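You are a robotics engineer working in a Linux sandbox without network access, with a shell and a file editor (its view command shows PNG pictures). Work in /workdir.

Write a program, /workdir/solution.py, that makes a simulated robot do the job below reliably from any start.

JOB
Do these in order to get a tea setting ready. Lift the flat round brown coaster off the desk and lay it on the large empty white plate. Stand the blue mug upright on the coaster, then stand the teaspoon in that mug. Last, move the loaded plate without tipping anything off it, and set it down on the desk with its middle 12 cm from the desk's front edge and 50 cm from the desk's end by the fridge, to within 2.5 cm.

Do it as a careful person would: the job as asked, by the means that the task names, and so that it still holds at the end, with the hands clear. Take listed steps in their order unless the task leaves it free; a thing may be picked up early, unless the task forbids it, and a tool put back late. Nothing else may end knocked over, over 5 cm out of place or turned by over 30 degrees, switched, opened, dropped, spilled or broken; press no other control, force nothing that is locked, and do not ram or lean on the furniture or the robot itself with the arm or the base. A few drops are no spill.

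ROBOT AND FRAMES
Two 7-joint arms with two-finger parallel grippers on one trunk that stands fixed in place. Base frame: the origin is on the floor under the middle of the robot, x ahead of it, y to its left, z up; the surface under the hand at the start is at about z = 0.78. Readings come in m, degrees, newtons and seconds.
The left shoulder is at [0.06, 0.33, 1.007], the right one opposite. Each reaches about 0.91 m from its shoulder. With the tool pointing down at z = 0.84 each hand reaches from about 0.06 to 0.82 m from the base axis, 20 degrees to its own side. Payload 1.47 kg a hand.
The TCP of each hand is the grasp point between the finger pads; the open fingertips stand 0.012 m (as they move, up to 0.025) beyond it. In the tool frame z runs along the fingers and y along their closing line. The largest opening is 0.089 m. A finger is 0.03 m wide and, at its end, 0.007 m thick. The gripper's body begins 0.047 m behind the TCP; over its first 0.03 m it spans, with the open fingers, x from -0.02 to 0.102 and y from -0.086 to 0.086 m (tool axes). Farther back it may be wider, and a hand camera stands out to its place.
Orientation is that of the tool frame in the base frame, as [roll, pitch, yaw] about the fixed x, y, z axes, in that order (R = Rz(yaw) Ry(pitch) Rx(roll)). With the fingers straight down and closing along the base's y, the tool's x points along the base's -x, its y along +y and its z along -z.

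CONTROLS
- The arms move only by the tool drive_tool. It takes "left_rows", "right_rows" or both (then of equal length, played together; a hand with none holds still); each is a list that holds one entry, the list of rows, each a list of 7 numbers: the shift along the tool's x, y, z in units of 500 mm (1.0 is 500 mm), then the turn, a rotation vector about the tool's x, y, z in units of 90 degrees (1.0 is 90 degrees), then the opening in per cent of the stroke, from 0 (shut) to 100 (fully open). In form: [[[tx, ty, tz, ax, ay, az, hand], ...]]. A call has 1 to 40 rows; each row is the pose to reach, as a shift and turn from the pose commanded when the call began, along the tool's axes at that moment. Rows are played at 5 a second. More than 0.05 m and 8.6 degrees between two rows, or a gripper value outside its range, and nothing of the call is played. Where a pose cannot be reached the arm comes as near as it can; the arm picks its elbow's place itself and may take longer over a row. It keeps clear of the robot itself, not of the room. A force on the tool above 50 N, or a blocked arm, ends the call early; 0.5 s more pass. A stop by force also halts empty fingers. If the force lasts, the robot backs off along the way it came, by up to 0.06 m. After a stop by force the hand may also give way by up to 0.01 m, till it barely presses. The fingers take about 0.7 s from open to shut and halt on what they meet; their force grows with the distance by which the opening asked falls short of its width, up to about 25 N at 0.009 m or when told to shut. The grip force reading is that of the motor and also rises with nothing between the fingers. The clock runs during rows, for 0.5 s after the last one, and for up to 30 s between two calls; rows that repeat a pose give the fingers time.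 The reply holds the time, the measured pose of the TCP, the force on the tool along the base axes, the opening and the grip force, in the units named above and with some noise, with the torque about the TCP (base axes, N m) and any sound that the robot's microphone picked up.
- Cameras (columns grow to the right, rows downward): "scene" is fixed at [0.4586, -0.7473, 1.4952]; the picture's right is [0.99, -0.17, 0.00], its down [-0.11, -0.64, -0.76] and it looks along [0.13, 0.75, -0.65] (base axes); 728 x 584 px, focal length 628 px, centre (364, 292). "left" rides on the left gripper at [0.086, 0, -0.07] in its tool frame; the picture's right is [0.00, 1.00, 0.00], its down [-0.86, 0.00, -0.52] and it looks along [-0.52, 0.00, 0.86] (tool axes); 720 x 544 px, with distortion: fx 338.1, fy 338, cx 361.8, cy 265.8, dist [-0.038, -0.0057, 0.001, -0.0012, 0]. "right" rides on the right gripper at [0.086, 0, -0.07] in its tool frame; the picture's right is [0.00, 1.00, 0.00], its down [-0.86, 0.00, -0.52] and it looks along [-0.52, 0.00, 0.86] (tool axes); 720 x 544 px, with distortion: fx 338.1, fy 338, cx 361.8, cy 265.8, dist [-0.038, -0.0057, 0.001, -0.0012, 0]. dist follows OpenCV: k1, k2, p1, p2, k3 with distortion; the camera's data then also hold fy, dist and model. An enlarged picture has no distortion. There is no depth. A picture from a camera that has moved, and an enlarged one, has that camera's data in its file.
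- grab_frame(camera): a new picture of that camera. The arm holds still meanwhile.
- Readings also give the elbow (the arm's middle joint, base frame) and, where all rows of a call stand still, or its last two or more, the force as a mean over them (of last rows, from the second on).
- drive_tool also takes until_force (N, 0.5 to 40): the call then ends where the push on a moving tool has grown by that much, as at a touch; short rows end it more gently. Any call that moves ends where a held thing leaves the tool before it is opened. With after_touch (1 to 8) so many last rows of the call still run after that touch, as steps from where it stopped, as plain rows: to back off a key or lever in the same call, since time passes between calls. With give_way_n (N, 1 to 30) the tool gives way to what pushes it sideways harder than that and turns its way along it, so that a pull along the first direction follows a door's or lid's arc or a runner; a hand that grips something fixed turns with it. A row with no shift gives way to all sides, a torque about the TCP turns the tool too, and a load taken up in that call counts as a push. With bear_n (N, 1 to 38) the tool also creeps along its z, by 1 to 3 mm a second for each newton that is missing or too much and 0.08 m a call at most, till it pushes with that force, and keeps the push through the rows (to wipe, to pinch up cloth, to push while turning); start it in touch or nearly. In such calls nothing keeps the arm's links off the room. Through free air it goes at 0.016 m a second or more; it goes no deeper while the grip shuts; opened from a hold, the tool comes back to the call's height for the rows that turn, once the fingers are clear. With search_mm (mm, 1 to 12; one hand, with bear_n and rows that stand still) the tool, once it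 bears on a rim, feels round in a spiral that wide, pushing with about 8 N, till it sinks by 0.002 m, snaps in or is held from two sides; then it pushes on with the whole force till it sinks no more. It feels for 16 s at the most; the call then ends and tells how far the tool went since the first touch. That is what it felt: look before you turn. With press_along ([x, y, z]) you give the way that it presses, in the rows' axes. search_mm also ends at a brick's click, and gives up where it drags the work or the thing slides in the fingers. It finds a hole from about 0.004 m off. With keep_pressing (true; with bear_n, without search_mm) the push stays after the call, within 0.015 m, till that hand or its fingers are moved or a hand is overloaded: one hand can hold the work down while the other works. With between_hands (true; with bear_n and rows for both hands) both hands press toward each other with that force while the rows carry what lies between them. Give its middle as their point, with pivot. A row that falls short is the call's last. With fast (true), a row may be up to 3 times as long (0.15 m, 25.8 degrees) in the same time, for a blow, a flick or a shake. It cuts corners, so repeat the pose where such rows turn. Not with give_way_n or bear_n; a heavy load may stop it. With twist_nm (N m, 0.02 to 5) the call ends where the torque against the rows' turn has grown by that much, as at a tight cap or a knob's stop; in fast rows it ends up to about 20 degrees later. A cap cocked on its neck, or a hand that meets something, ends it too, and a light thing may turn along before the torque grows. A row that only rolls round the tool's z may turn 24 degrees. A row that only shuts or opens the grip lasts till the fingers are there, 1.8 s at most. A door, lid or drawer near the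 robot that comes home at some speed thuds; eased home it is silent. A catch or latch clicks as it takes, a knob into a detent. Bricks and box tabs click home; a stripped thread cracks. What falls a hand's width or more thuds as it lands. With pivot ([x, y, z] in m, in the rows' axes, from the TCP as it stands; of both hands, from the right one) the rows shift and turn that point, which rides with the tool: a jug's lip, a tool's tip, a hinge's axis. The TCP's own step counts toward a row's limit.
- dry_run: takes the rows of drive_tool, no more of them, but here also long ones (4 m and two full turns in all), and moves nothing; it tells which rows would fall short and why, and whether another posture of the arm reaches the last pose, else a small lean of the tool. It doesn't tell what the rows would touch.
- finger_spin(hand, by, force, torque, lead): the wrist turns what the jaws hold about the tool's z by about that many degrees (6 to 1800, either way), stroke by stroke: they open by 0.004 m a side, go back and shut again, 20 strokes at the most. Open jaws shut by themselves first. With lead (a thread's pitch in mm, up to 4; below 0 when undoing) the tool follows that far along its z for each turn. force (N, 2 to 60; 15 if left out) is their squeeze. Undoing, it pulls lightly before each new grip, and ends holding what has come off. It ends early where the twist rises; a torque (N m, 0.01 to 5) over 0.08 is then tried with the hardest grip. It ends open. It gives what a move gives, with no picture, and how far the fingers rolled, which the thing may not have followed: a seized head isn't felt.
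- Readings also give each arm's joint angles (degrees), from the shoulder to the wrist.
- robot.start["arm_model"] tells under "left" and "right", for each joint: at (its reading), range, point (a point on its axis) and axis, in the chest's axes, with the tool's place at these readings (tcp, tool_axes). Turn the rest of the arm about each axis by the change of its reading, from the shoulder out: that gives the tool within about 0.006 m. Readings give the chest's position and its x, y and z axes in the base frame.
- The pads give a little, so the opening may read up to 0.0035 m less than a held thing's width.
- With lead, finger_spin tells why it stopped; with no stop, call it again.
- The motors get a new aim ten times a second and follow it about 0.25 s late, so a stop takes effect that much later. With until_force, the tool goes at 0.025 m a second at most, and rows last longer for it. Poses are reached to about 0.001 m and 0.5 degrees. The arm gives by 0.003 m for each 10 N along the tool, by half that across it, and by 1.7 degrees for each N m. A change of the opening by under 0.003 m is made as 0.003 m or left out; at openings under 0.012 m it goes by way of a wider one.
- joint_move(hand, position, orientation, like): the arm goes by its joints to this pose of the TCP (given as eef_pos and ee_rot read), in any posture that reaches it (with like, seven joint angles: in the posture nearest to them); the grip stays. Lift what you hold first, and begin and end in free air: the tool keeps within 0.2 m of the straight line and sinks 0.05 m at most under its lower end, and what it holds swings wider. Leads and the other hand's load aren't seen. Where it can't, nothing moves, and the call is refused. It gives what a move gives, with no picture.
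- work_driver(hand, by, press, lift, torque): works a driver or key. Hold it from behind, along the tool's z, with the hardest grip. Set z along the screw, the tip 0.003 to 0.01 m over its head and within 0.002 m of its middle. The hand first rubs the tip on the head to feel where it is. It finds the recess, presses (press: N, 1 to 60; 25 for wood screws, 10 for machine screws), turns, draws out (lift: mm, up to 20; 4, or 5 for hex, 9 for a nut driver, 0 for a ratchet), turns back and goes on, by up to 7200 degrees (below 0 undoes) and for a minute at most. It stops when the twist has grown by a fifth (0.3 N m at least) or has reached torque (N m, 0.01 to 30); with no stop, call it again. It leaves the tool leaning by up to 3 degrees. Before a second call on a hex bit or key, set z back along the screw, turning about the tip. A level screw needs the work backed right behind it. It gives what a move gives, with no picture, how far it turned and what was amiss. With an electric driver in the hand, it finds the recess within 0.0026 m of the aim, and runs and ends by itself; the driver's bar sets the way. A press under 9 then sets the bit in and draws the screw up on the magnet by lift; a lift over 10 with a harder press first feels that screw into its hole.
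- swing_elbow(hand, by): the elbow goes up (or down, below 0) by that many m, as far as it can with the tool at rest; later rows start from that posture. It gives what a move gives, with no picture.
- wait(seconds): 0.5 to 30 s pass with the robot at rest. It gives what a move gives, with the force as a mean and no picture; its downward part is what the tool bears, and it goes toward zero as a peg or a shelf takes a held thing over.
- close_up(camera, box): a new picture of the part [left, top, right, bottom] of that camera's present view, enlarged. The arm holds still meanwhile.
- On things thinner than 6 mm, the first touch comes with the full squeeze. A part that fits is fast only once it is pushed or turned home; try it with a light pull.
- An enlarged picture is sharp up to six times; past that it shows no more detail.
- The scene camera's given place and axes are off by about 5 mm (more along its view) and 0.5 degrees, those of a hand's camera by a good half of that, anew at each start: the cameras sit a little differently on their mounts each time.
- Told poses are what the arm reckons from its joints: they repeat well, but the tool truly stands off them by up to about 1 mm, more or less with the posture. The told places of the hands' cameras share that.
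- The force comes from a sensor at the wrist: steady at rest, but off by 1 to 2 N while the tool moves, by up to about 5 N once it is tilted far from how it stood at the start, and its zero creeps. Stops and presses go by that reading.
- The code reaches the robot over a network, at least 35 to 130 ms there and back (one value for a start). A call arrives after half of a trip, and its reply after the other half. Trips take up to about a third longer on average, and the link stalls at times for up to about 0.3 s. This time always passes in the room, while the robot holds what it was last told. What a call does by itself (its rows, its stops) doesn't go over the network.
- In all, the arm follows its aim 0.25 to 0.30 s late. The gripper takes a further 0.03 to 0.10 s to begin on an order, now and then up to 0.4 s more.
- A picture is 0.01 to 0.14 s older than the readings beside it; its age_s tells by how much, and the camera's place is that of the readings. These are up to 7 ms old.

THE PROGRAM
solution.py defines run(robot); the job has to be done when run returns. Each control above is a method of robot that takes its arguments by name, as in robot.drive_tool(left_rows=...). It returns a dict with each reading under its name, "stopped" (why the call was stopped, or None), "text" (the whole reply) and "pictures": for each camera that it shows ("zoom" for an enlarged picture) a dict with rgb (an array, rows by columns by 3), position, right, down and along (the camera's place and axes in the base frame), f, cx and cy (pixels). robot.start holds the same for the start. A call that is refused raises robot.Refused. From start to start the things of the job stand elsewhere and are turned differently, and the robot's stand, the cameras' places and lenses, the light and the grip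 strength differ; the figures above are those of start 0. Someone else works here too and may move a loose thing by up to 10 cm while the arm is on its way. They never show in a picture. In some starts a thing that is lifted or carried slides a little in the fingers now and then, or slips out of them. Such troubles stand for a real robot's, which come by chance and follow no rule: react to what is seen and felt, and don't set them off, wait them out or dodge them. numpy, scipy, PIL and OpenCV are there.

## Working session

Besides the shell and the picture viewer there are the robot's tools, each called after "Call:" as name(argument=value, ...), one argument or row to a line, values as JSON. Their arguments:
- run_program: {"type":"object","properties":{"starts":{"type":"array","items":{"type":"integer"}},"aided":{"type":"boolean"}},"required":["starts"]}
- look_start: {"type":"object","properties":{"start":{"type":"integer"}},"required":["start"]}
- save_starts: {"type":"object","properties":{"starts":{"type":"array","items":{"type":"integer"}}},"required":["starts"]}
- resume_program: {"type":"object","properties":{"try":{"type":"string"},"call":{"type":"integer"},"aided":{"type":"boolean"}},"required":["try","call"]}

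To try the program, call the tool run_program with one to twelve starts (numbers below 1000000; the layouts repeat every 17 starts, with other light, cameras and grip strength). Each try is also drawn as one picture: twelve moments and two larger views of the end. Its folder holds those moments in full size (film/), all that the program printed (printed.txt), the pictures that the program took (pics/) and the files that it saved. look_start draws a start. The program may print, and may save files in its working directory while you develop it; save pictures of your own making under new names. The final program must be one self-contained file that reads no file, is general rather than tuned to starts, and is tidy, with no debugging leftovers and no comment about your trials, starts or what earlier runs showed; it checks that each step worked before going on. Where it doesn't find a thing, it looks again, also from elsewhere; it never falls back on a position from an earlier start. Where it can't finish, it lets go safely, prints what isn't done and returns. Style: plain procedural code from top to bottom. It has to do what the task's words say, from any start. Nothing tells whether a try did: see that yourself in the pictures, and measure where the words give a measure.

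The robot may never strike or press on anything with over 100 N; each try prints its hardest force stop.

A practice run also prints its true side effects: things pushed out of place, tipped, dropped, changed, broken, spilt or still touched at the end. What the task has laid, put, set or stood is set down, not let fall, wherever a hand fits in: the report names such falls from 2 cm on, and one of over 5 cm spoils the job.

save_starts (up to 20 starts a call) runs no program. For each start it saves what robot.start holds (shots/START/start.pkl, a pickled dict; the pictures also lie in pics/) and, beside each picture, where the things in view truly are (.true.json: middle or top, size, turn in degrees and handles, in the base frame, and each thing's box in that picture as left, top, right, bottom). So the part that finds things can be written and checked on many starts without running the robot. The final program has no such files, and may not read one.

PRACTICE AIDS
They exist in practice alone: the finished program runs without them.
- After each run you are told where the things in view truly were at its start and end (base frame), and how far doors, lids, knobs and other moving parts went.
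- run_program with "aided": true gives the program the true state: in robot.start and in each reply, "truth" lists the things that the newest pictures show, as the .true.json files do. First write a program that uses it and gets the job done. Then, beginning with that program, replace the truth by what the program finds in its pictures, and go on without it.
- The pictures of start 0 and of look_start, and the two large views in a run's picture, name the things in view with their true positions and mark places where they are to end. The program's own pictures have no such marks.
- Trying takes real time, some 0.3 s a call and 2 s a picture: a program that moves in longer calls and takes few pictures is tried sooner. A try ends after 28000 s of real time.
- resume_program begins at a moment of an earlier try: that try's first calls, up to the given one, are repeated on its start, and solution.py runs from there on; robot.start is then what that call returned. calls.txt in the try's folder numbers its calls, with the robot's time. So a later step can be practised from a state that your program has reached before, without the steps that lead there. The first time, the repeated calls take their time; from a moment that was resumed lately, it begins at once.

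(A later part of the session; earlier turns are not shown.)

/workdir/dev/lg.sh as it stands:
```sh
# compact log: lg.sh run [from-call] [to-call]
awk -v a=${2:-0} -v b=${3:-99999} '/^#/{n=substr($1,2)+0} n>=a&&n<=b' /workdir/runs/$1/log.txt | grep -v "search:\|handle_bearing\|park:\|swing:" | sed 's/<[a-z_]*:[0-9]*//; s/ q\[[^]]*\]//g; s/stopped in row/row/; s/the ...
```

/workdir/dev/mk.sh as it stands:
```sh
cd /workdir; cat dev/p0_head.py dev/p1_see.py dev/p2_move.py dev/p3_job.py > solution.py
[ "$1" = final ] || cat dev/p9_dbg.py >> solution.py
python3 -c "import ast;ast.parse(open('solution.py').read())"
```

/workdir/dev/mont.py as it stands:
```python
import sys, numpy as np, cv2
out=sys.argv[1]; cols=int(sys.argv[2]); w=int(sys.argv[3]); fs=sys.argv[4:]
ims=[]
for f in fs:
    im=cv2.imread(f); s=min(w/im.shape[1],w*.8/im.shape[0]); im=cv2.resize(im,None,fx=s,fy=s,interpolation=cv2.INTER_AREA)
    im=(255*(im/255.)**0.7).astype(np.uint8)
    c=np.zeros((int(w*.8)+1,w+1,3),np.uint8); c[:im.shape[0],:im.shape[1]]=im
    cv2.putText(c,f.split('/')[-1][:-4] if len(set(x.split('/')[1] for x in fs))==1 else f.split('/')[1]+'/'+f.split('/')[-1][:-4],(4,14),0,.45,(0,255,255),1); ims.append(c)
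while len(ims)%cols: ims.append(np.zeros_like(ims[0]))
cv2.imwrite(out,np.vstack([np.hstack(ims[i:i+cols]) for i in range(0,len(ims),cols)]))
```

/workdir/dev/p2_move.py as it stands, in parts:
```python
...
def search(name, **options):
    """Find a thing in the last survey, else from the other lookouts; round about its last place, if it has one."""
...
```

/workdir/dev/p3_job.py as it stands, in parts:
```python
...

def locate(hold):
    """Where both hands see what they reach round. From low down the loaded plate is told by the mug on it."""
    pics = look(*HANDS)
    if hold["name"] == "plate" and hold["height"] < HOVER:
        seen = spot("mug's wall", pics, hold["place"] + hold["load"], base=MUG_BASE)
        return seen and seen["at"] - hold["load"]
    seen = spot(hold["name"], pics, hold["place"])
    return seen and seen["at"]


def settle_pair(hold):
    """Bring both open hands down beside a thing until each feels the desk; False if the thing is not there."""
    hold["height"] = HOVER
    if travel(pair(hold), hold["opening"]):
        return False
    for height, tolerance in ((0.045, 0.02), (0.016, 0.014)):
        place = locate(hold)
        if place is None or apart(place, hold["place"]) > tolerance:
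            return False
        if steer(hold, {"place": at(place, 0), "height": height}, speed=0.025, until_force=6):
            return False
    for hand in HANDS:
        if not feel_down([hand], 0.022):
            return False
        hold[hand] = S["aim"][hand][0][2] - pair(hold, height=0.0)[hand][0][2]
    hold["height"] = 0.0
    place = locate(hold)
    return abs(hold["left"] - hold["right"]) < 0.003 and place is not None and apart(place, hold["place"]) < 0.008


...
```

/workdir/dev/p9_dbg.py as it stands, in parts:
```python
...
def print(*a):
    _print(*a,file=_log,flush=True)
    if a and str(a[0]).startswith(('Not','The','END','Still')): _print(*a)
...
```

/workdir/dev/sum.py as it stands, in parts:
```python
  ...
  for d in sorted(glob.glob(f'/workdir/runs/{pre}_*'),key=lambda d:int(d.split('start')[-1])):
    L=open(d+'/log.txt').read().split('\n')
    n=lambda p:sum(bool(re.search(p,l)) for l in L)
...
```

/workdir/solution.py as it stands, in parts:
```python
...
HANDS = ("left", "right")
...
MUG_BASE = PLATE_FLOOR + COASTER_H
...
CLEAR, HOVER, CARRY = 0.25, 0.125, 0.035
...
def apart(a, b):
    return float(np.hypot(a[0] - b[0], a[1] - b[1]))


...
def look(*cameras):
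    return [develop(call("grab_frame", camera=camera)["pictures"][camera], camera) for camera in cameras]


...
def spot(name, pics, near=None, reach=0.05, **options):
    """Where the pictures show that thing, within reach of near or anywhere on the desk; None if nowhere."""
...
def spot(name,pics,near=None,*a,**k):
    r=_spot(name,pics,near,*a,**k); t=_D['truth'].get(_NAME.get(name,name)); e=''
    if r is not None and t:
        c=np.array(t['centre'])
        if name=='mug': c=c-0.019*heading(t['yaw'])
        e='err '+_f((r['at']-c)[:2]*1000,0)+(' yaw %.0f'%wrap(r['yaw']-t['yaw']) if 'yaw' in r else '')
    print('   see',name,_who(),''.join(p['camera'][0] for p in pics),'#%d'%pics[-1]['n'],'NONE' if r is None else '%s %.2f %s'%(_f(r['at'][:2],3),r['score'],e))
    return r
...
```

```bash
cd /workdir; W=170 sh dev/lg.sh 023_start208 15 125 | grep -v "look_down\|rise"
```

```text
#15 t23 settle_pair:775 l p[0.5377 0.3510 0.8527] F[0.2 -0.5 0.0] o0.0247 r p[0.5375 0.2169 0.8527] F[1.0 -0.9 0.6] o0.0247 
   see coaster locate:762 lr #17 [0.539 0.284] 1.00 err [3 1]
      T coaster [0.505, 0.22, 0.783] 142.0 tilt 0 [0.78, 0.786]
#18 t25 settle_pair:775 l p[0.5389 0.3503 0.8234] F[-0.1 -0.8 -0.2] o0.0247 r p[0.5392 0.2172 0.8239] F[1.1 -0.9 0.5] o0.0247 
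#19 t27 feel_down:530 l p[0.5391 0.3501 0.8103] F[0.3 -0.7 0.5] o0.0247 STOP row 7 (left hand): touch
#20 t29 feel_down:530 r p[0.5392 0.2170 0.8162] F[1.0 -1.1 1.1] o0.0247 STOP row 6 (right hand): touch
   see coaster locate:762 lr #22 [0.509 0.235] 0.49 err [4 15]
   choose choose_coaster_hold {'place': [0.506, 0.22, 0.78], 'height': 0.0, 'yaw': 0, 'splay': 0.0, 'pitch': 0}
   choose choose_coaster_hold {'place': [0.432, -0.13, 0.78], 'height': 0.015, 'yaw': 0, 'splay': 0.0, 'pitch': 0}
#32 t46 travel:573 l p[0.5055 0.2862 0.9328] F[0.1 -0.6 0.0] o0.0247 r p[0.5060 0.1528 0.9332] F[1.1 -1.0 0.5] o0.0247 
   see coaster locate:762 lr #34 [0.507 0.220] 1.00 err [2 0]
#35 t51 settle_pair:775 l p[0.5071 0.2872 0.8530] F[0.0 -0.7 0.1] o0.0247 r p[0.5072 0.1538 0.8531] F[0.8 -1.0 0.8] o0.0247 
   see coaster locate:762 lr #37 [0.509 0.221] 1.00 err [4 1]
#38 t54 settle_pair:775 l p[0.5085 0.2877 0.8239] F[0.0 -0.6 -0.3] o0.0247 r p[0.5090 0.1544 0.8244] F[1.1 -0.9 0.7] o0.0247 
#39 t55 feel_down:530 l p[0.5090 0.2879 0.8104] F[-0.1 -0.6 0.9] o0.0247 STOP row 7 (left hand): touch
#40 t57 feel_down:530 r p[0.5082 0.1547 0.8103] F[0.9 -1.1 1.2] o0.0247 STOP row 7 (right hand): touch
   see coaster locate:762 lr #42 [0.508 0.221] 0.98 err [3 1]
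#43 t60 squeeze_coaster:849 l p[0.5099 0.2704 0.8110] F[0.2 3.5 -0.1] o0.0252 r p[0.5098 0.1717 0.8105] F[0.4 -5.7 2.5] o0.0257 
      T coaster [0.507, 0.221, 0.783] 141.0 tilt 0 [0.78, 0.787]
#44 t61 squeeze_coaster:849 l p[0.5107 0.2699 0.8116] F[0.2 5.5 0.0] o0.0257 r p[0.5099 0.1719 0.8105] F[0.1 -7.2 2.9] o0.0257 
      T coaster [0.507, 0.22, 0.816] 142.0 tilt 1 [0.812, 0.821]
#45 t63 carry_coaster:864 l p[0.5097 0.2699 0.8454] F[0.3 5.7 0.0] o0.0257 r p[0.5112 0.1719 0.8431] F[0.9 -7.2 0.2] o0.0259 
   choose choose_coaster_hold {'place': [0.432, -0.13, 0.78], 'height': 0.015, 'yaw': 0, 'splay': 0.0, 'pitch': 0}
      T coaster [0.429, -0.129, 0.817] 140.0 tilt 2 [0.812, 0.822]
#46 t69 carry_coaster:873 l p[0.4338 -0.0805 0.8432] F[0.5 6.6 -0.5] o0.0259 r p[0.4311 -0.1773 0.8457] F[0.5 -8.0 0.6] o0.0259 
   see plate carry_coaster:875 lr #48 [0.429 -0.133] 0.81 err [1 -2]
   choose choose_coaster_hold {'place': [0.429, -0.133, 0.78], 'height': 0.015, 'yaw': 0, 'splay': 0.0, 'pitch': 0}
      T coaster [0.426, -0.132, 0.817] 140.0 tilt 1 [0.813, 0.821]
#49 t71 carry_coaster:873 l p[0.4318 -0.0834 0.8441] F[0.8 6.0 -0.1] o0.0259 r p[0.4281 -0.1808 0.8454] F[0.5 -7.8 0.4] o0.0259 
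   see plate carry_coaster:875 lr #51 [0.431 -0.133] 0.78 err [3 -2]
      T coaster [0.426, -0.132, 0.791] 140.0 tilt 1 [0.786, 0.795]
#52 t74 lower_coaster:858 l p[0.4311 -0.0825 0.8167] F[0.2 1.4 0.0] o0.0247 r p[0.4283 -0.1809 0.8192] F[0.9 -2.8 0.4] o0.0252 STOP row 12 (left hand): touch
   see plate carry_coaster:878 lr #54 [0.430 -0.130] 0.82 err [2 1]
      T coaster [0.426, -0.132, 0.789] 140.0 tilt 0 [0.786, 0.792]
#55 t76 lay_coaster:902 l p[0.4316 -0.0712 0.8196] F[0.0 -0.5 -0.3] o0.0247 r p[0.4287 -0.1925 0.8193] F[1.1 -0.9 0.4] o0.0247 
   see coaster stand_mug:1046 lrs #62 [0.430 -0.130] 1.00 err [4 2]
   choose choose_mug_hold ('left', -9.856284515507237, 20, 1, 0.0)
   choose choose_mug_hold ('left', -9.856284515507237, 20, 1, 0.0)
#64 t89 travel:573 l p[0.6164 0.2337 0.9824] F[1.0 0.4 -0.1] o0.0365 
   see mug take_mug:963 l #65 [0.734 0.211] 0.82 err [-1 -2]
   choose choose_mug_hold ('left', -9.97900543617082, 20, 1, 0.0)
#66 t91 take_mug:973 l p[0.7358 0.2448 0.9228] F[0.6 0.1 0.0] o0.0365 
   see mug take_mug:963 l #67 [0.733 0.214] 0.81 err [-2 1]
#68 t93 take_mug:975 l p[0.7346 0.2478 0.9059] F[0.2 0.0 -0.1] o0.0365 
   see mug take_mug:963 l #69 [0.737 0.214] 0.80 err [2 0]
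#70 t95 take_mug:975 l p[0.7390 0.2472 0.8734] F[0.3 0.1 0.1] o0.0365 
   see mug take_mug:978 lr #72 [0.734 0.213] 0.82 err [-1 -0]
#73 t97 grip:520 l p[0.7389 0.2469 0.8732] F[0.3 -0.4 0.1] o0.0096 
      T mug [0.715, 0.201, 0.862] -133.0 tilt 0 [0.814, 0.91]
#74 t100 take_mug:983 l p[0.7312 0.2482 0.9081] F[0.5 0.1 -3.0] o0.0096 
   choose choose_mug_turn -41.24288248396263
   see plate carry_mug:994 r #75 [0.433 -0.129] 0.89 err [5 2]
      T mug [0.52, -0.005, 0.871] -174.0 tilt 0 [0.823, 0.919]
#76 t104 carry_mug:998 l p[0.5631 0.0204 0.9172] F[0.5 -0.2 -3.1] o0.0096 
   see mug carry_mug:1000 l #77 [0.539 -0.001] 0.81 err [-0 2]
   see plate drift:647 r #78 [0.434 -0.128] 0.90 err [6 3]
      T mug [0.41, -0.132, 0.871] -174.0 tilt 0 [0.823, 0.919]
#79 t107 carry_mug:998 l p[0.4528 -0.1067 0.9171] F[0.0 -0.3 -3.1] o0.0096 
   see mug carry_mug:1000 l #80 [0.428 -0.128] 0.81 err [-1 2]
   see plate drift:647 r #81 [0.434 -0.128] 0.86 err [6 3]
      T mug [0.41, -0.132, 0.84] -174.0 tilt 0 [0.792, 0.888]
#82 t110 feel_down:530 l p[0.4533 -0.1064 0.8859] F[0.4 -0.2 -2.1] o0.0096 STOP row 16 (left hand): touch
#83 t112 grip:520 l p[0.4532 -0.1064 0.8858] F[0.3 -0.4 -0.3] o0.0360 
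   see mug find_standing_mug:1020 lrs #89 [0.414 -0.098] 0.78 err [-15 32]
#91 t123 travel:573 r p[0.3991 -0.1473 1.0305] F[0.9 -0.3 0.2] o0.0888 
   see plate inspect_setting:1029 r #92 [0.431 -0.128] 0.81 err [3 3]
   see mug inspect_setting:1029 r #92 [0.432 -0.125] 0.77 err [3 5]
   choose streak_in_mug 0.10278719554347973
#94 t125 travel:573 r p[0.3991 -0.1473 1.0304] F[0.8 -0.3 0.2] o0.0888 
   see plate inspect_setting:1029 r #95 [0.431 -0.128] 0.81 err [3 3]
   see mug inspect_setting:1029 r #95 [0.432 -0.125] 0.78 err [3 5]
   choose streak_in_mug 0.10212394767780762
#97 t137 travel:573 r p[0.4896 -0.4318 0.9302] F[0.0 -0.2 0.1] o0.0595 
   see teaspoon take_spoon:1084 r #98 [0.484 -0.450] 0.97 err [-1 6] yaw 0
#99 t142 take_spoon:1088 r p[0.4832 -0.4251 0.8557] F[0.2 -0.1 0.2] o0.0595 
   see teaspoon take_spoon:1084 r #100 [0.482 -0.450] 0.94 err [-3 6] yaw 0
#101 t144 take_spoon:1088 r p[0.4811 -0.4240 0.8173] F[0.2 -0.2 0.2] o0.0444 
#102 t146 grip:520 r p[0.4811 -0.4240 0.8173] F[0.1 -0.2 0.2] o0.0197 
#103 t148 feel_down:530 r p[0.4813 -0.4243 0.8052] F[-0.2 -0.2 0.9] o0.0197 STOP row 7 (right hand): touch
      T teaspoon [0.483, -0.456, 0.787] -87.0 tilt 1 [0.78, 0.795]
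#104 t149 grip:520 r p[0.4812 -0.4242 0.8051] F[0.1 -0.2 0.3] o0.0089 
      T teaspoon [0.483, -0.455, 0.815] -88.0 tilt 4 [0.804, 0.826]
#105 t151 take_spoon:1094 r p[0.4814 -0.4242 0.8352] F[0.1 -0.1 -0.1] o0.0089 
   choose choose_spoon_way [[ 4.82308200e-01 -4.49551161e-01  3.50000000e-02  9.20000000e+01
   0.00000000e+00]
 [ 5.10000000e-01 -3.50000000e-01  3.50000000e-02  9.20000000e+01
   0.00000000e+00]
 [ 5.10000000e-01 -3.50000000e-01  3.50000000e-02  8.38118082e+01
   0.00000000e+00]
 [ 5.10000000e-01 -3.50000000e-01  3.50000000e-02  8.38118082e+01
   7.50000000e+01]
 [ 4.71437482e-01 -2.38609944e-01  1.32000000e-01  8.38118082e+01
   7.50000000e+01]
 [ 4.31749016e-01 -1.29189700e-01  1.32000000e-01  8.38118082e+01
   7.50000000e+01]]
   see mug insert_spoon:1129 l #106 [0.427 -0.127] 0.75 err [-2 3]
      T teaspoon [0.511, -0.355, 0.81] -88.0 tilt 4 [0.799, 0.821]
#107 t153 go_between:1123 r p[0.5093 -0.3243 0.8300] F[0.0 -0.3 -0.1] o0.0089 
#108 t154 go_between:1123 r p[0.5126 -0.3254 0.8309] F[0.1 0.0 -0.1] o0.0089 
      T teaspoon [0.513, -0.336, 0.787] -97.0 tilt 3 [0.779, 0.795]
#109 t156 go_between:1123 r p[0.5134 -0.3174 0.8657] F[0.8 -0.8 0.5] o0.0000 STOP row 6 (right hand): the held thing left the tool; the commanded pose is now the measured
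#110 t157 grip:520 r p[0.5134 -0.3174 0.8657] F[0.8 -0.7 0.5] o0.0247 
#118 t166 travel:573 r p[0.3994 -0.1469 1.0305] F[0.9 -0.3 0.3] o0.0888 
   see plate inspect_setting:1029 r #119 [0.431 -0.127] 0.81 err [3 4]
   see mug inspect_setting:1029 r #119 [0.431 -0.125] 0.78 err [2 5]
   choose streak_in_mug 0.11118695458033694
#121 t175 travel:573 r p[0.5199 -0.3109 0.9299] F[0.0 -0.2 0.3] o0.0595 
   see teaspoon take_spoon:1084 r #122 [0.512 -0.329] 0.97 err [-1 7] yaw 1
#123 t180 take_spoon:1088 r p[0.5147 -0.3038 0.8554] F[-0.1 -0.3 0.4] o0.0595 
   see teaspoon take_spoon:1084 r #124 [0.511 -0.329] 0.95 err [-2 7] yaw -1
#125 t183 take_spoon:1088 r p[0.5150 -0.3050 0.8168] F[-0.1 -0.3 0.2] o0.0449 
```

```bash
cd /workdir; for r in 017 018 019 022 023; do grep -H "left the tool" runs/${r}_*/log.txt | awk '{print $1,$3}' | sed 's/runs\///; s/\/log.txt//'; done; echo; for r in 017 018 019 022 023; do grep -H "T mug" runs/${r}_*/log.txt | awk '{for(i=1;i<=NF;i++) if($i=="tilt" && $(i+1)>=6) print $1, $(i+1)}' | sed 's/runs\///; s/\/log.txt//' | sort -k1,1 -k2,2nr | awk '!s[$1]++'; done; echo; for r in 017 018 019 022 023; do grep -H "T side plate" runs/${r}_*/log.txt | awk '{for(i=1;i<=NF;i++) if($i=="tilt" && $(i+1)>=3) print $1, $(i+1)}' | sed 's/runs\///; s/\/log.txt//' | sort -k1,1 -k2,2nr | awk '!s[$1]++'; done
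```

```text
017_start0:#48 take_mug:895<stand_mug:957
017_start13:#98 go_between:1028<insert_spoon:1035
017_start13:#120 go_between:1028<insert_spoon:1035
019_start11:#84 go_between:1028<insert_spoon:1035
019_start16:#80 go_between:1028<insert_spoon:1035
019_start16:#100 take_spoon:999<stand_spoon:1061
023_start207:#83 go_between:1123<insert_spoon:1130
023_start208:#109 go_between:1123<insert_spoon:1130
023_start219:#84 go_between:1123<insert_spoon:1130

022_start106: 7
023_start123: 12
023_start217: 9

022_start106: 4
023_start207: 3
```

```bash
cd /workdir; for r in 022 023; do python3 dev/sum.py $r | grep streak | sed 's/.*streak//'; done; W=170 sh dev/lg.sh 023_start217 35 75 | grep -v "look_down\|rise"
```

```text
 0.08 0.09 0.25 0.24 0.17 0.17
 0.09 0.09 0.25 0.27 0.21 0.22
 0.09 0.1 0.26 0.27 0.19 0.2
 0.1 0.1 0.31 0.33 0.3 0.29
 0.1 0.1 0.27 0.26 0.24 0.23
 0.07 0.07 0.24 0.25 0.22 0.22
 0.1 0.1 0.1 0.28 0.27 0.37 0.39 0.42
 0.09 0.08 0.25 0.25 0.2 0.18
 0.08 0.08 0.3 0.29 0.26 0.26
 0.06 0.07 0.28 0.27 0.22 0.22
 0.08 0.08 0.27 0.28 0.21 0.2
 0.1 0.1 0.3 0.28 0.21 0.19
 0.1 0.11 0.25 0.27 0.2 0.2
 0.1 0.09 0.1 0.25 0.24 0.22 0.23
 0.09 0.08 0.09 0.24 0.24 0.18 0.17
 0.1 0.1 0.11 0.27 0.27 0.21 0.2
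 0.07 0.07 0.29 0.29 0.34 0.34
 0.1 0.09 0.09 0.31 0.32 0.33 0.32
 0.09 0.08 0.26 0.24 0.3 0.26
 0.08 0.07 0.31 0.3 0.24 0.24
 0.06 0.06 0.29 0.3 0.31 0.29
 0.09 0.09 0.29 0.28 0.2 0.2
 0.09 0.09 0.25 0.26 0.16 0.16
 0.07 0.07 0.07 0.24 0.24 0.2 0.2
   see coaster stand_mug:1046 lrs #38 [0.706 -0.048] 1.00 err [1 -0]
   choose choose_mug_hold ('left', -14.288313737964211, 20, -1, 0.0)
   choose choose_mug_hold ('left', -14.288313737964211, 20, -1, 0.0)
#40 t61 travel:573 l p[0.4650 0.2267 0.9829] F[0.1 0.1 -0.2] o0.0364 
   see mug take_mug:963 l #41 [0.579 0.197] 0.82 err [4 1]
   choose choose_mug_hold ('left', -14.334653212757813, 20, -1, 0.0)
#42 t64 take_mug:973 l p[0.5677 0.1666 0.9235] F[0.0 0.0 0.0] o0.0364 
   see mug take_mug:963 l #43 [0.579 0.198] 0.85 err [4 2]
#44 t65 take_mug:975 l p[0.5662 0.1665 0.9067] F[-0.1 0.0 -0.1] o0.0364 
   see mug take_mug:963 l #45 [0.579 0.197] 0.83 err [4 1]
#46 t68 take_mug:975 l p[0.5676 0.1664 0.8734] F[0.0 0.0 0.1] o0.0364 
   see mug take_mug:978 lr #48 [0.579 0.194] 0.85 err [4 -2]
      T mug [0.597, 0.2, 0.828] 0.0 tilt 1 [0.779, 0.877]
#49 t70 grip:520 l p[0.5672 0.1661 0.8744] F[-0.7 -0.1 0.7] o0.0104 
      T mug [0.588, 0.201, 0.832] 11.0 tilt 9 [0.779, 0.885]
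#50 t72 take_mug:983 l p[0.5593 0.1679 0.9083] F[0.4 0.2 -0.2] o0.0041 
#51 t74 feel_down:530 l p[0.5598 0.1667 0.9074] F[-0.1 -1.7 0.8] o0.0041 STOP row 5 (left hand): touch
      T mug [0.586, 0.193, 0.827] -1.0 tilt 0 [0.78, 0.875]
#52 t75 grip:520 l p[0.5602 0.1674 0.9076] F[0.2 0.0 -0.1] o0.0360 
   see coaster stand_mug:1046 lrs #58 [0.707 -0.048] 1.00 err [2 -0]
   choose choose_mug_hold ('left', -14.90328547920936, 20, -1, 0.0)
   choose choose_mug_hold ('left', -14.90328547920936, 20, -1, 0.0)
#60 t84 travel:573 l p[0.4582 0.2236 0.9828] F[0.0 0.0 0.0] o0.0360 
   see mug take_mug:963 l #61 [0.570 0.193] 0.82 err [3 0]
   choose choose_mug_hold ('left', -14.982906032779393, 20, -1, 0.0)
#62 t87 take_mug:973 l p[0.5584 0.1624 0.9236] F[0.0 -0.1 -0.1] o0.0360 
   see mug take_mug:963 l #63 [0.571 0.194] 0.86 err [4 1]
#64 t89 take_mug:975 l p[0.5587 0.1623 0.9063] F[0.0 0.0 -0.2] o0.0360 
   see mug take_mug:963 l #65 [0.570 0.193] 0.83 err [3 0]
#66 t91 take_mug:975 l p[0.5585 0.1622 0.8738] F[0.0 0.0 -0.1] o0.0360 
   see mug take_mug:978 lr #68 [0.570 0.190] 0.86 err [3 -3]
      T mug [0.588, 0.194, 0.828] -6.0 tilt 1 [0.779, 0.876]
#69 t93 grip:520 l p[0.5581 0.1625 0.8738] F[-1.0 0.2 0.4] o0.0100 
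      T mug [0.581, 0.196, 0.862] -6.0 tilt 1 [0.814, 0.911]
#70 t96 take_mug:983 l p[0.5503 0.1644 0.9087] F[-0.3 -0.1 -3.2] o0.0100 
   choose choose_mug_turn -15.33895357034396
   see plate carry_mug:994 r #71 [0.710 -0.045] 0.90 err [4 4]
      T mug [0.639, 0.092, 0.871] -21.0 tilt 1 [0.822, 0.919]
#72 t98 carry_mug:998 l p[0.6014 0.0697 0.9173] F[0.0 -0.1 -2.9] o0.0100 
   see mug carry_mug:1000 l #73 [0.626 0.099] 0.82 err [5 0]
   see plate drift:647 r #74 [0.709 -0.046] 0.91 err [3 3]
      T mug [0.725, -0.053, 0.871] -22.0 tilt 1 [0.822, 0.919]
#75 t101 carry_mug:998 l p[0.6869 -0.0746 0.9170] F[0.1 0.2 -3.1] o0.0100 
   see mug carry_mug:1000 l #76 [0.712 -0.047] 0.82 err [4 -1]
   see plate drift:647 r #77 [0.709 -0.046] 0.75 err [3 3]
      T mug [0.725, -0.053, 0.84] -22.0 tilt 1 [0.792, 0.888]
```

```bash
cd /workdir; W=190 sh dev/lg.sh 023_start207 125 170 | grep -v "look_down\|rise"
```

```text
#125 t200 travel:573 r p[0.5526 -0.1002 1.0297] F[0.6 0.4 -0.6] o0.0890 
   see plate inspect_setting:1029 r #126 [0.589 -0.082] 0.84 err [4 -0]
   see mug inspect_setting:1029 r #126 [0.589 -0.087] 0.71 err [6 1]
   choose streak_in_mug 0.2417513105002396
   choose choose_plate_hold {'place': [0.589, -0.082, 0.78], 'height': 0.006, 'yaw': 0, 'splay': 0, 'pitch': 0.0, 'load': [0.001, -0.005, 0.088]}
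#129 t208 travel:573 l p[0.5884 0.0453 0.9304] F[-0.2 -0.8 0.1] o0.0269 r p[0.5883 -0.2097 0.9307] F[0.2 0.4 -0.1] o0.0269 
   see plate locate:762 lr #131 [0.586 -0.084] 0.57 err [1 -2]
#132 t213 settle_pair:775 l p[0.5861 0.0436 0.8501] F[0.1 -0.6 -0.1] o0.0269 r p[0.5863 -0.2115 0.8506] F[0.2 0.3 -0.2] o0.0269 
   see mug's wall locate:760 lr #134 [0.594 -0.097] 0.70 
#135 t215 settle_pair:775 l p[0.5935 0.0358 0.8214] F[0.2 -0.5 -0.1] o0.0269 r p[0.5924 -0.2195 0.8211] F[0.4 0.3 -0.3] o0.0269 
#136 t217 feel_down:530 l p[0.5933 0.0359 0.8124] F[-0.1 -0.7 0.5] o0.0269 STOP row 5 (left hand): touch
#137 t219 feel_down:530 r p[0.5928 -0.2196 0.8119] F[0.6 0.3 0.4] o0.0269 STOP row 6 (right hand): touch
   see mug's wall locate:760 lr #139 [0.592 -0.094] 0.78 
#140 t220 carry_plate:1185 l p[0.5930 0.0361 0.8135] F[-0.1 -0.5 -0.2] o0.0269 r p[0.5928 -0.2197 0.8129] F[0.4 0.3 -0.4] o0.0269 
      T coaster [0.584, -0.091, 0.789] -58.0 tilt 0 [0.786, 0.792]
      T side plate [0.585, -0.087, 0.79] -171.0 tilt 0 [0.78, 0.8]
      T mug [0.598, -0.106, 0.84] -39.0 tilt 0 [0.792, 0.887]
      T teaspoon [0.592, -0.077, 0.862] -109.0 tilt 65 [0.795, 0.929]
#141 t223 carry_plate:1187 l p[0.5930 0.0064 0.8129] F[-0.2 1.1 -2.2] o0.0272 r p[0.5921 -0.1894 0.8125] F[0.2 0.4 -0.3] o0.0269 
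      T coaster [0.584, -0.093, 0.789] -58.0 tilt 0 [0.786, 0.792]
      T side plate [0.585, -0.089, 0.79] -171.0 tilt 0 [0.78, 0.8]
      T mug [0.598, -0.108, 0.84] -39.0 tilt 0 [0.792, 0.887]
      T teaspoon [0.593, -0.079, 0.862] -111.0 tilt 65 [0.795, 0.928]
#142 t224 carry_plate:1190 l p[0.5930 0.0077 0.8098] F[-0.2 -0.8 -2.1] o0.0182 r p[0.5924 -0.1921 0.8089] F[0.3 0.3 -0.1] o0.0179 
#143 t225 carry_plate:1190 l p[0.5928 0.0110 0.8060] F[-0.2 -0.6 -0.6] o0.0093 r p[0.5932 -0.1952 0.8056] F[0.2 0.3 0.1] o0.0096 
      T coaster [0.584, -0.093, 0.791] -58.0 tilt 2 [0.785, 0.796]
      T side plate [0.585, -0.089, 0.791] -171.0 tilt 2 [0.777, 0.806]
      T mug [0.599, -0.109, 0.84] -39.0 tilt 2 [0.791, 0.89]
      T teaspoon [0.595, -0.08, 0.863] -115.0 tilt 65 [0.797, 0.93]
#144 t227 grip:520 l p[0.5936 0.0121 0.8070] F[1.4 1.6 1.6] o0.0051 r p[0.5926 -0.1949 0.8064] F[-0.2 0.3 2.4] o0.0045 
      T coaster [0.583, -0.094, 0.809] -58.0 tilt 2 [0.803, 0.815]
      T side plate [0.584, -0.09, 0.809] -171.0 tilt 2 [0.794, 0.825]
      T mug [0.6, -0.109, 0.858] -39.0 tilt 2 [0.808, 0.909]
      T teaspoon [0.596, -0.08, 0.881] -116.0 tilt 65 [0.814, 0.947]
#145 t229 carry_plate:1192 l p[0.5933 0.0116 0.8246] F[0.9 0.5 -3.3] o0.0051 r p[0.5923 -0.1950 0.8246] F[-1.0 -0.7 -3.9] o0.0038 
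      T coaster [0.449, 0.069, 0.809] -58.0 tilt 3 [0.803, 0.815]
      T side plate [0.449, 0.073, 0.81] -171.0 tilt 3 [0.794, 0.826]
      T mug [0.465, 0.053, 0.859] -39.0 tilt 3 [0.808, 0.909]
      T teaspoon [0.461, 0.082, 0.881] -117.0 tilt 65 [0.815, 0.948]
#146 t234 carry_plate:1197 l p[0.4583 0.1742 0.8258] F[0.2 0.2 -3.5] o0.0051 r p[0.4574 -0.0325 0.8241] F[0.1 -0.8 -3.3] o0.0045 
      T coaster [0.449, 0.069, 0.791] -58.0 tilt 2 [0.785, 0.797]
      T side plate [0.45, 0.073, 0.792] -171.0 tilt 2 [0.776, 0.807]
      T mug [0.465, 0.053, 0.841] -39.0 tilt 2 [0.79, 0.891]
      T teaspoon [0.461, 0.082, 0.863] -116.0 tilt 65 [0.797, 0.93]
#147 t236 set_plate_down:1203 l p[0.4585 0.1745 0.8074] F[-0.6 0.2 0.0] o0.0051 r p[0.4573 -0.0327 0.8065] F[-0.8 -0.7 0.7] o0.0038 
      T coaster [0.449, 0.069, 0.789] -58.0 tilt 0 [0.786, 0.792]
      T side plate [0.449, 0.073, 0.79] -171.0 tilt 0 [0.78, 0.8]
      T mug [0.463, 0.054, 0.84] -39.0 tilt 0 [0.792, 0.887]
      T teaspoon [0.455, 0.084, 0.862] -105.0 tilt 66 [0.795, 0.929]
#148 t238 set_plate_down:1205 l p[0.4583 0.1744 0.8063] F[0.3 0.4 -2.2] o0.0083 r p[0.4573 -0.0323 0.8072] F[0.3 0.5 -0.3] o0.0080 
#149 t239 set_plate_down:1205 l p[0.4580 0.1719 0.8105] F[0.1 -0.7 -0.1] o0.0182 r p[0.4570 -0.0296 0.8087] F[0.2 0.2 -0.1] o0.0179 
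#150 t240 set_plate_down:1205 l p[0.4579 0.1689 0.8140] F[-0.1 -0.7 -0.5] o0.0272 r p[0.4575 -0.0272 0.8122] F[0.5 0.2 -0.3] o0.0269 
#151 t242 set_plate_down:1206 l p[0.4582 0.2032 0.8140] F[0.0 -0.7 -0.2] o0.0272 r p[0.4579 -0.0611 0.8126] F[0.2 0.5 -0.2] o0.0269 
#160 t253 travel:573 l p[0.4176 0.0926 1.0303] F[0.2 -0.3 0.0] o0.0890 
   see plate inspect_setting:1029 l #161 [0.448 0.072] 0.79 err [-1 -1]
   see mug inspect_setting:1029 l #161 [0.449 0.065] 0.77 err [0 -1]
   choose streak_in_mug 0.17618229733071045
#163 t255 travel:573 l p[0.4176 0.0926 1.0303] F[0.3 -0.5 -0.1] o0.0890 
   see plate inspect_setting:1029 l #164 [0.448 0.072] 0.80 err [-1 -1]
   see mug inspect_setting:1029 l #164 [0.449 0.065] 0.77 err [0 -1]
   choose streak_in_mug 0.17002067833989276
The tea setting is ready.
END calls 166 t 257.9
```

View /workdir/runs/023_start207/film.png

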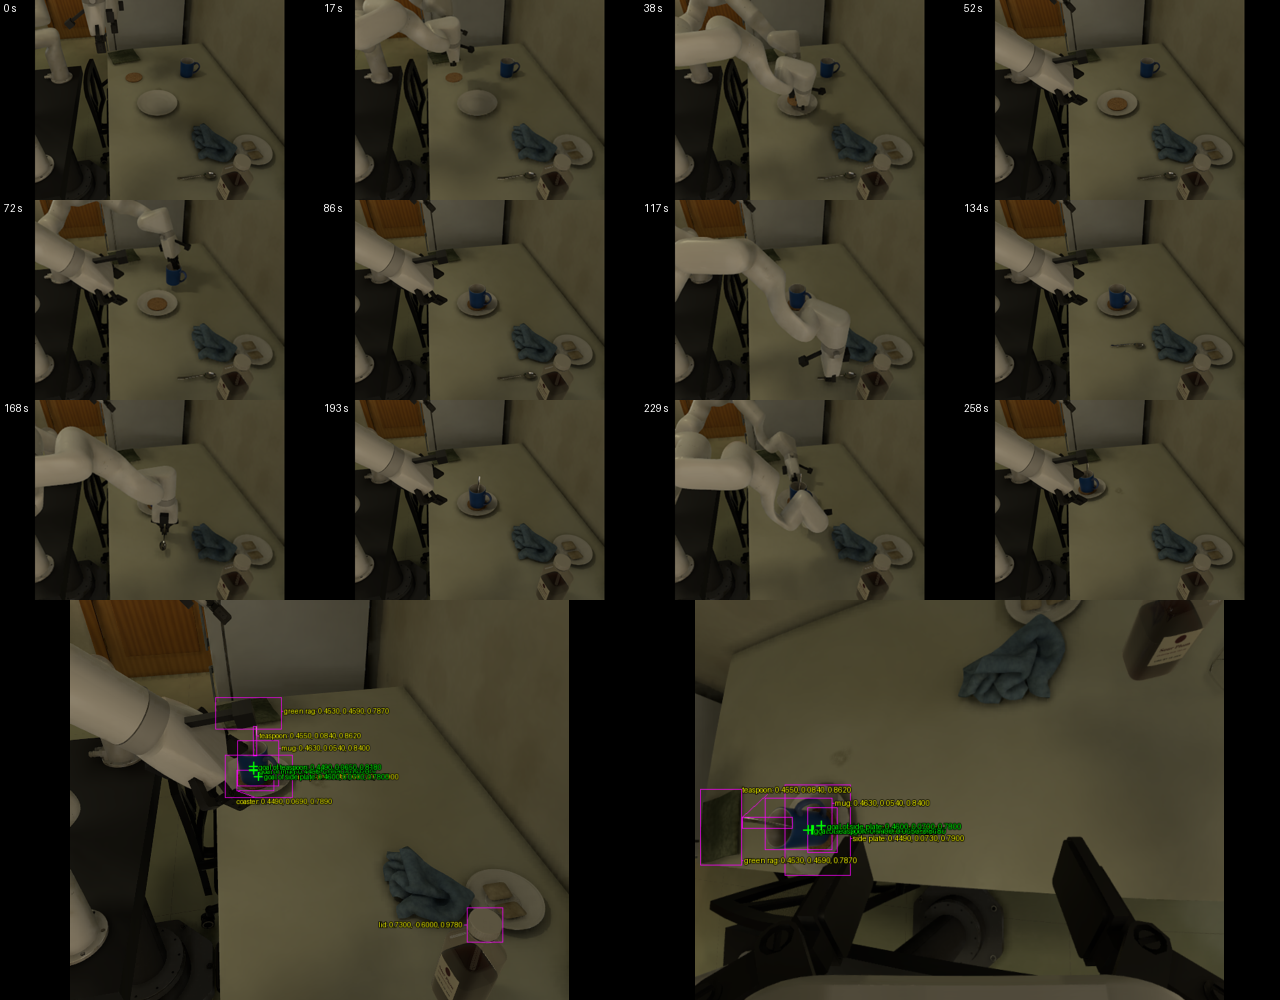

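```bash
cd /workdir; cat > dev/t25.py <<'E'
import sys,glob,re,numpy as np
for pre in sys.argv[1:]:
  for d in sorted(glob.glob(f'/workdir/runs/{pre}_*'),key=lambda d:int(d.split('start')[-1])):
    T={}; out=[]; on=False
    for l in open(d+'/log.txt'):
        m=re.match(r'\s+T (.*?) \[(.*?)\] (\S+) tilt (\d+)',l)
        if m: T[m.group(1)]=(np.array(eval(m.group(2))),float(m.group(3)),int(m.group(4)))
        if 'choose_plate_hold' in l: on=True; out.append('yaw'+re.search(r"'yaw': (-?\d+)",l).group(1)+' h%d'%T['mug'][1])
        if on and 'see plate locate' in l: out.append('P'+l.split('err')[-1].strip())
        m=re.search(r"mug's wall .*\[(\S+) (\S+)\] (\S+)",l)
        if m:
            ax=T['mug'][0]-0.019*np.array([np.cos(np.radians(T['mug'][1])),np.sin(np.radians(T['mug'][1])),0])
            out.append('W[%d %d] %s'%(*np.round(1000*(np.array([float(m.group(1)),float(m.group(2))])-ax[:2])),m.group(3)))
        if 'goal' in l and 'err' in l: g=np.array(eval(re.search(r'goal \[(.*?)\]',l).group(1).replace(' ',',')));ge=np.array(eval(re.search(r'err \[(.*?)\]',l).group(1).replace(' ',',')))
    print(d.split('/')[-1],*out,'| goal err',ge,'end err',np.round(1000*(T['side plate'][0][:2]-g)+ge))
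E
python3 dev/t25.py 022 023
```

```text
022_start100 yaw0 h154 P[2 -1] W[0 -4] 0.73 W[0 -4] 0.80 | goal err [ 0 -1] end err [1. 2.]
022_start101 yaw0 h6 P[3 1] W[1 0] 0.68 W[2 -1] 0.78 | goal err [4 3] end err [3. 3.]
022_start102 yaw0 h162 P[2 2] W[0 2] 0.68 W[2 -4] 0.74 | goal err [ 4 -1] end err [ 4. -1.]
022_start103 yaw0 h136 P[1 0] W[-1 2] 0.74 W[0 1] 0.83 | goal err [-4 -4] end err [-3. -4.]
022_start104 yaw0 h-14 P[5 5] W[1 2] 0.77 W[0 1] 0.82 | goal err [0 7] end err [0. 6.]
022_start105 yaw-5 h-33 P[-1 2] W[3 8] 0.72 W[3 6] 0.76 | goal err [0 7] end err [-2.  7.]
022_start106 yaw40 h-167 P[5 -4] W[0 2] 0.83 W[-1 2] 0.87 yaw-10 h175 P[-1 -3] W[-1 2] 0.69 W[-1 1] 0.78 | goal err [-1 -2] end err [-1. -2.]
022_start107 yaw-5 h171 P[-0 1] W[-1 -1] 0.70 W[-2 -2] 0.79 | goal err [ 0 -3] end err [ 4. -2.]
022_start108 yaw-10 h25 P[-2 -3] W[-1 -3] 0.69 W[0 -5] 0.73 | goal err [-4 -3] end err [-3. -1.]
022_start109 yaw-5 h47 P[-4 -1] W[-2 0] 0.76 W[-1 2] 0.78 | goal err [0 1] end err [2. 1.]
022_start110 yaw0 h164 P[1 -3] W[1 2] 0.64 W[2 -1] 0.73 | goal err [ 2 -3] end err [-0. -3.]
022_start111 yaw0 h32 P[1 -1] W[1 -6] 0.62 W[2 -2] 0.74 | goal err [0 1] end err [1. 3.]
023_start106 yaw0 h-178 P[1 -3] W[0 0] 0.72 W[-1 -1] 0.80 | goal err [-1 -2] end err [-2.  2.]
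023_start123 yaw0 h-140 P[1 1] W[-1 -2] 0.79 W[-1 0] 0.81 | goal err [2 3] end err [-0.  4.]
023_start207 yaw0 h-40 P[1 -2] W[11 -8] 0.70 W[9 -5] 0.78 | goal err [-2  1] end err [-11.   3.]
023_start208 yaw0 h-174 P[2 0] W[1 -2] 0.71 W[1 -2] 0.74 | goal err [ 0 -3] end err [ 0. -2.]
023_start211 yaw-25 h128 P[-0 -3] W[-3 -4] 0.75 W[-4 -3] 0.78 | goal err [2 3] end err [5. 5.]
023_start213 yaw0 h31 P[2 -1] W[2 -2] 0.65 W[3 -5] 0.75 | goal err [ 0 -1] end err [-1. -1.]
023_start214 yaw0 h-138 P[4 8] W[0 -1] 0.81 W[0 -1] 0.86 | goal err [9 4] end err [8. 4.]
023_start215 yaw0 h-154 P[2 -1] W[0 2] 0.68 W[1 1] 0.73 | goal err [0 5] end err [-3.  4.]
023_start216 yaw-25 h-26 P[-1 -2] W[0 -3] 0.75 W[0 -3] 0.78 | goal err [ 0 -2] end err [3. 1.]
023_start217 yaw-10 h-22 P[2 0] W[2 0] 0.71 W[3 1] 0.79 | goal err [2 1] end err [1. 1.]
023_start218 yaw0 h-34 P[-1 -5] W[-2 -4] 0.73 W[-2 -6] 0.77 | goal err [ 1 -6] end err [ 5. -4.]
023_start219 yaw0 h164 P[-1 -4] W[0 0] 0.72 W[0 -2] 0.76 | goal err [-4  1] end err [-2. -1.]
```

```bash
cd /workdir; cat dev/pic.py; python3 dev/pic.py 2 720 023_start207:133 023_start207:134 023_start207:138 023_start207:139
```

```text
# usage: pic.py cols width run:n run:n ... (n = call number in log.txt; run:fK = film frame)
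import sys,pickle,glob,os,subprocess
fs=[]; run=None
for a in sys.argv[3:]:
    if ':' in a: run,a=a.split(':')
    if a[0]=='f': fs.append(sorted(glob.glob(f'runs/{run}/film/*'))[int(a[1:])]); continue
    d=pickle.load(open(f'runs/{run}/dbg.pkl','rb'))
    files=sorted(f for f in glob.glob(f'runs/{run}/pics/*.png') if not os.path.basename(f).startswith('000'))
    recs=[p['n'] for p in d['pics'] if p['n']>0]
    files=files[len(files)-len(recs):]
    fs.append(files[min(range(len(recs)),key=lambda i:(abs(recs[i]-int(a)),-recs[i]))])
subprocess.run(['python3','dev/mont.py','dev/m.png',sys.argv[1],sys.argv[2]]+fs)
```

View /workdir/dev/m.png

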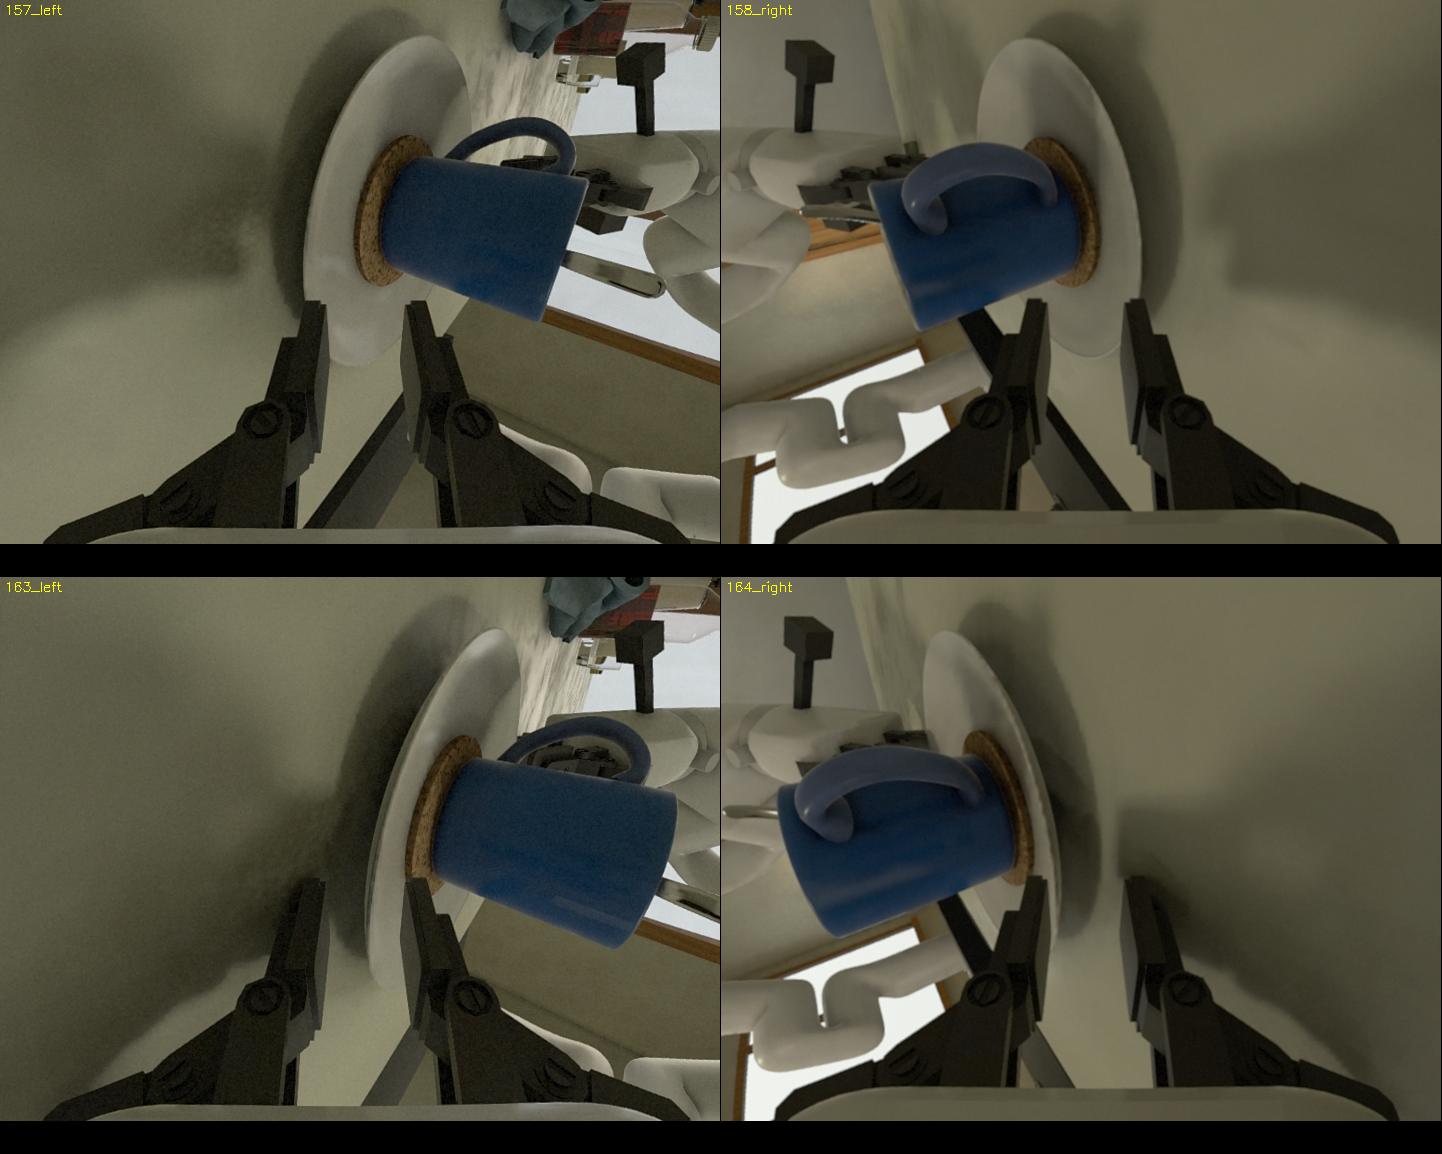

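```bash
cd /workdir; cat dev/edlib.py; python3 - <<'E'
p='/workdir/dev/p3_job.py'; s=open(p).read()
old=s[s.index('def locate(hold):'):s.index('def settle_pair(hold):')]
new='''def locate(hold):
    """Where both hands see what they reach round. From low down they only see that the plate's mug has stayed put."""
    pics = look(*HANDS)
    if hold["name"] == "plate" and hold["height"] < HOVER:
        mug = hold["place"] + hold["load"]
        seen = spot("mug's wall", pics, mug, base=MUG_BASE)
        return hold["place"] if seen and apart(seen["at"], mug) < 0.02 else None
    seen = spot(hold["name"], pics, hold["place"])
    return seen and seen["at"]


'''
s=s.replace(old,new); open(p,'w').write(s)
E
sh dev/mk.sh final; awk 'length>120{print FILENAME": "FNR": "length}' solution.py; python3 -m pyflakes solution.py 2>&1 | head; python3 - <<'E'
import re,ast
s=open('/workdir/solution.py').read(); t=ast.parse(s)
names=[]
for n in t.body:
    if isinstance(n,(ast.FunctionDef,ast.ClassDef)): names.append(n.name)
    elif isinstance(n,ast.Assign):
        for x in ast.walk(n.targets[0]):
            if isinstance(x,ast.Name): names.append(x.id)
for n in names:
    c=len(re.findall(r'\b'+n+r'\b',s))
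    if c<2: print('unused',n)
print(len(s.split('\n')))
E
sh dev/mk.sh
```

```text
def sub(s,a,b):
    assert s.count(a)==1,(s.count(a),a); return s.replace(a,b)
def between(s,a,b,new):
    i=s.index(a); j=s.index(b,i) if b else len(s); return s[:i]+new+s[j:]
python3.13: No module named pyflakes
1255
```

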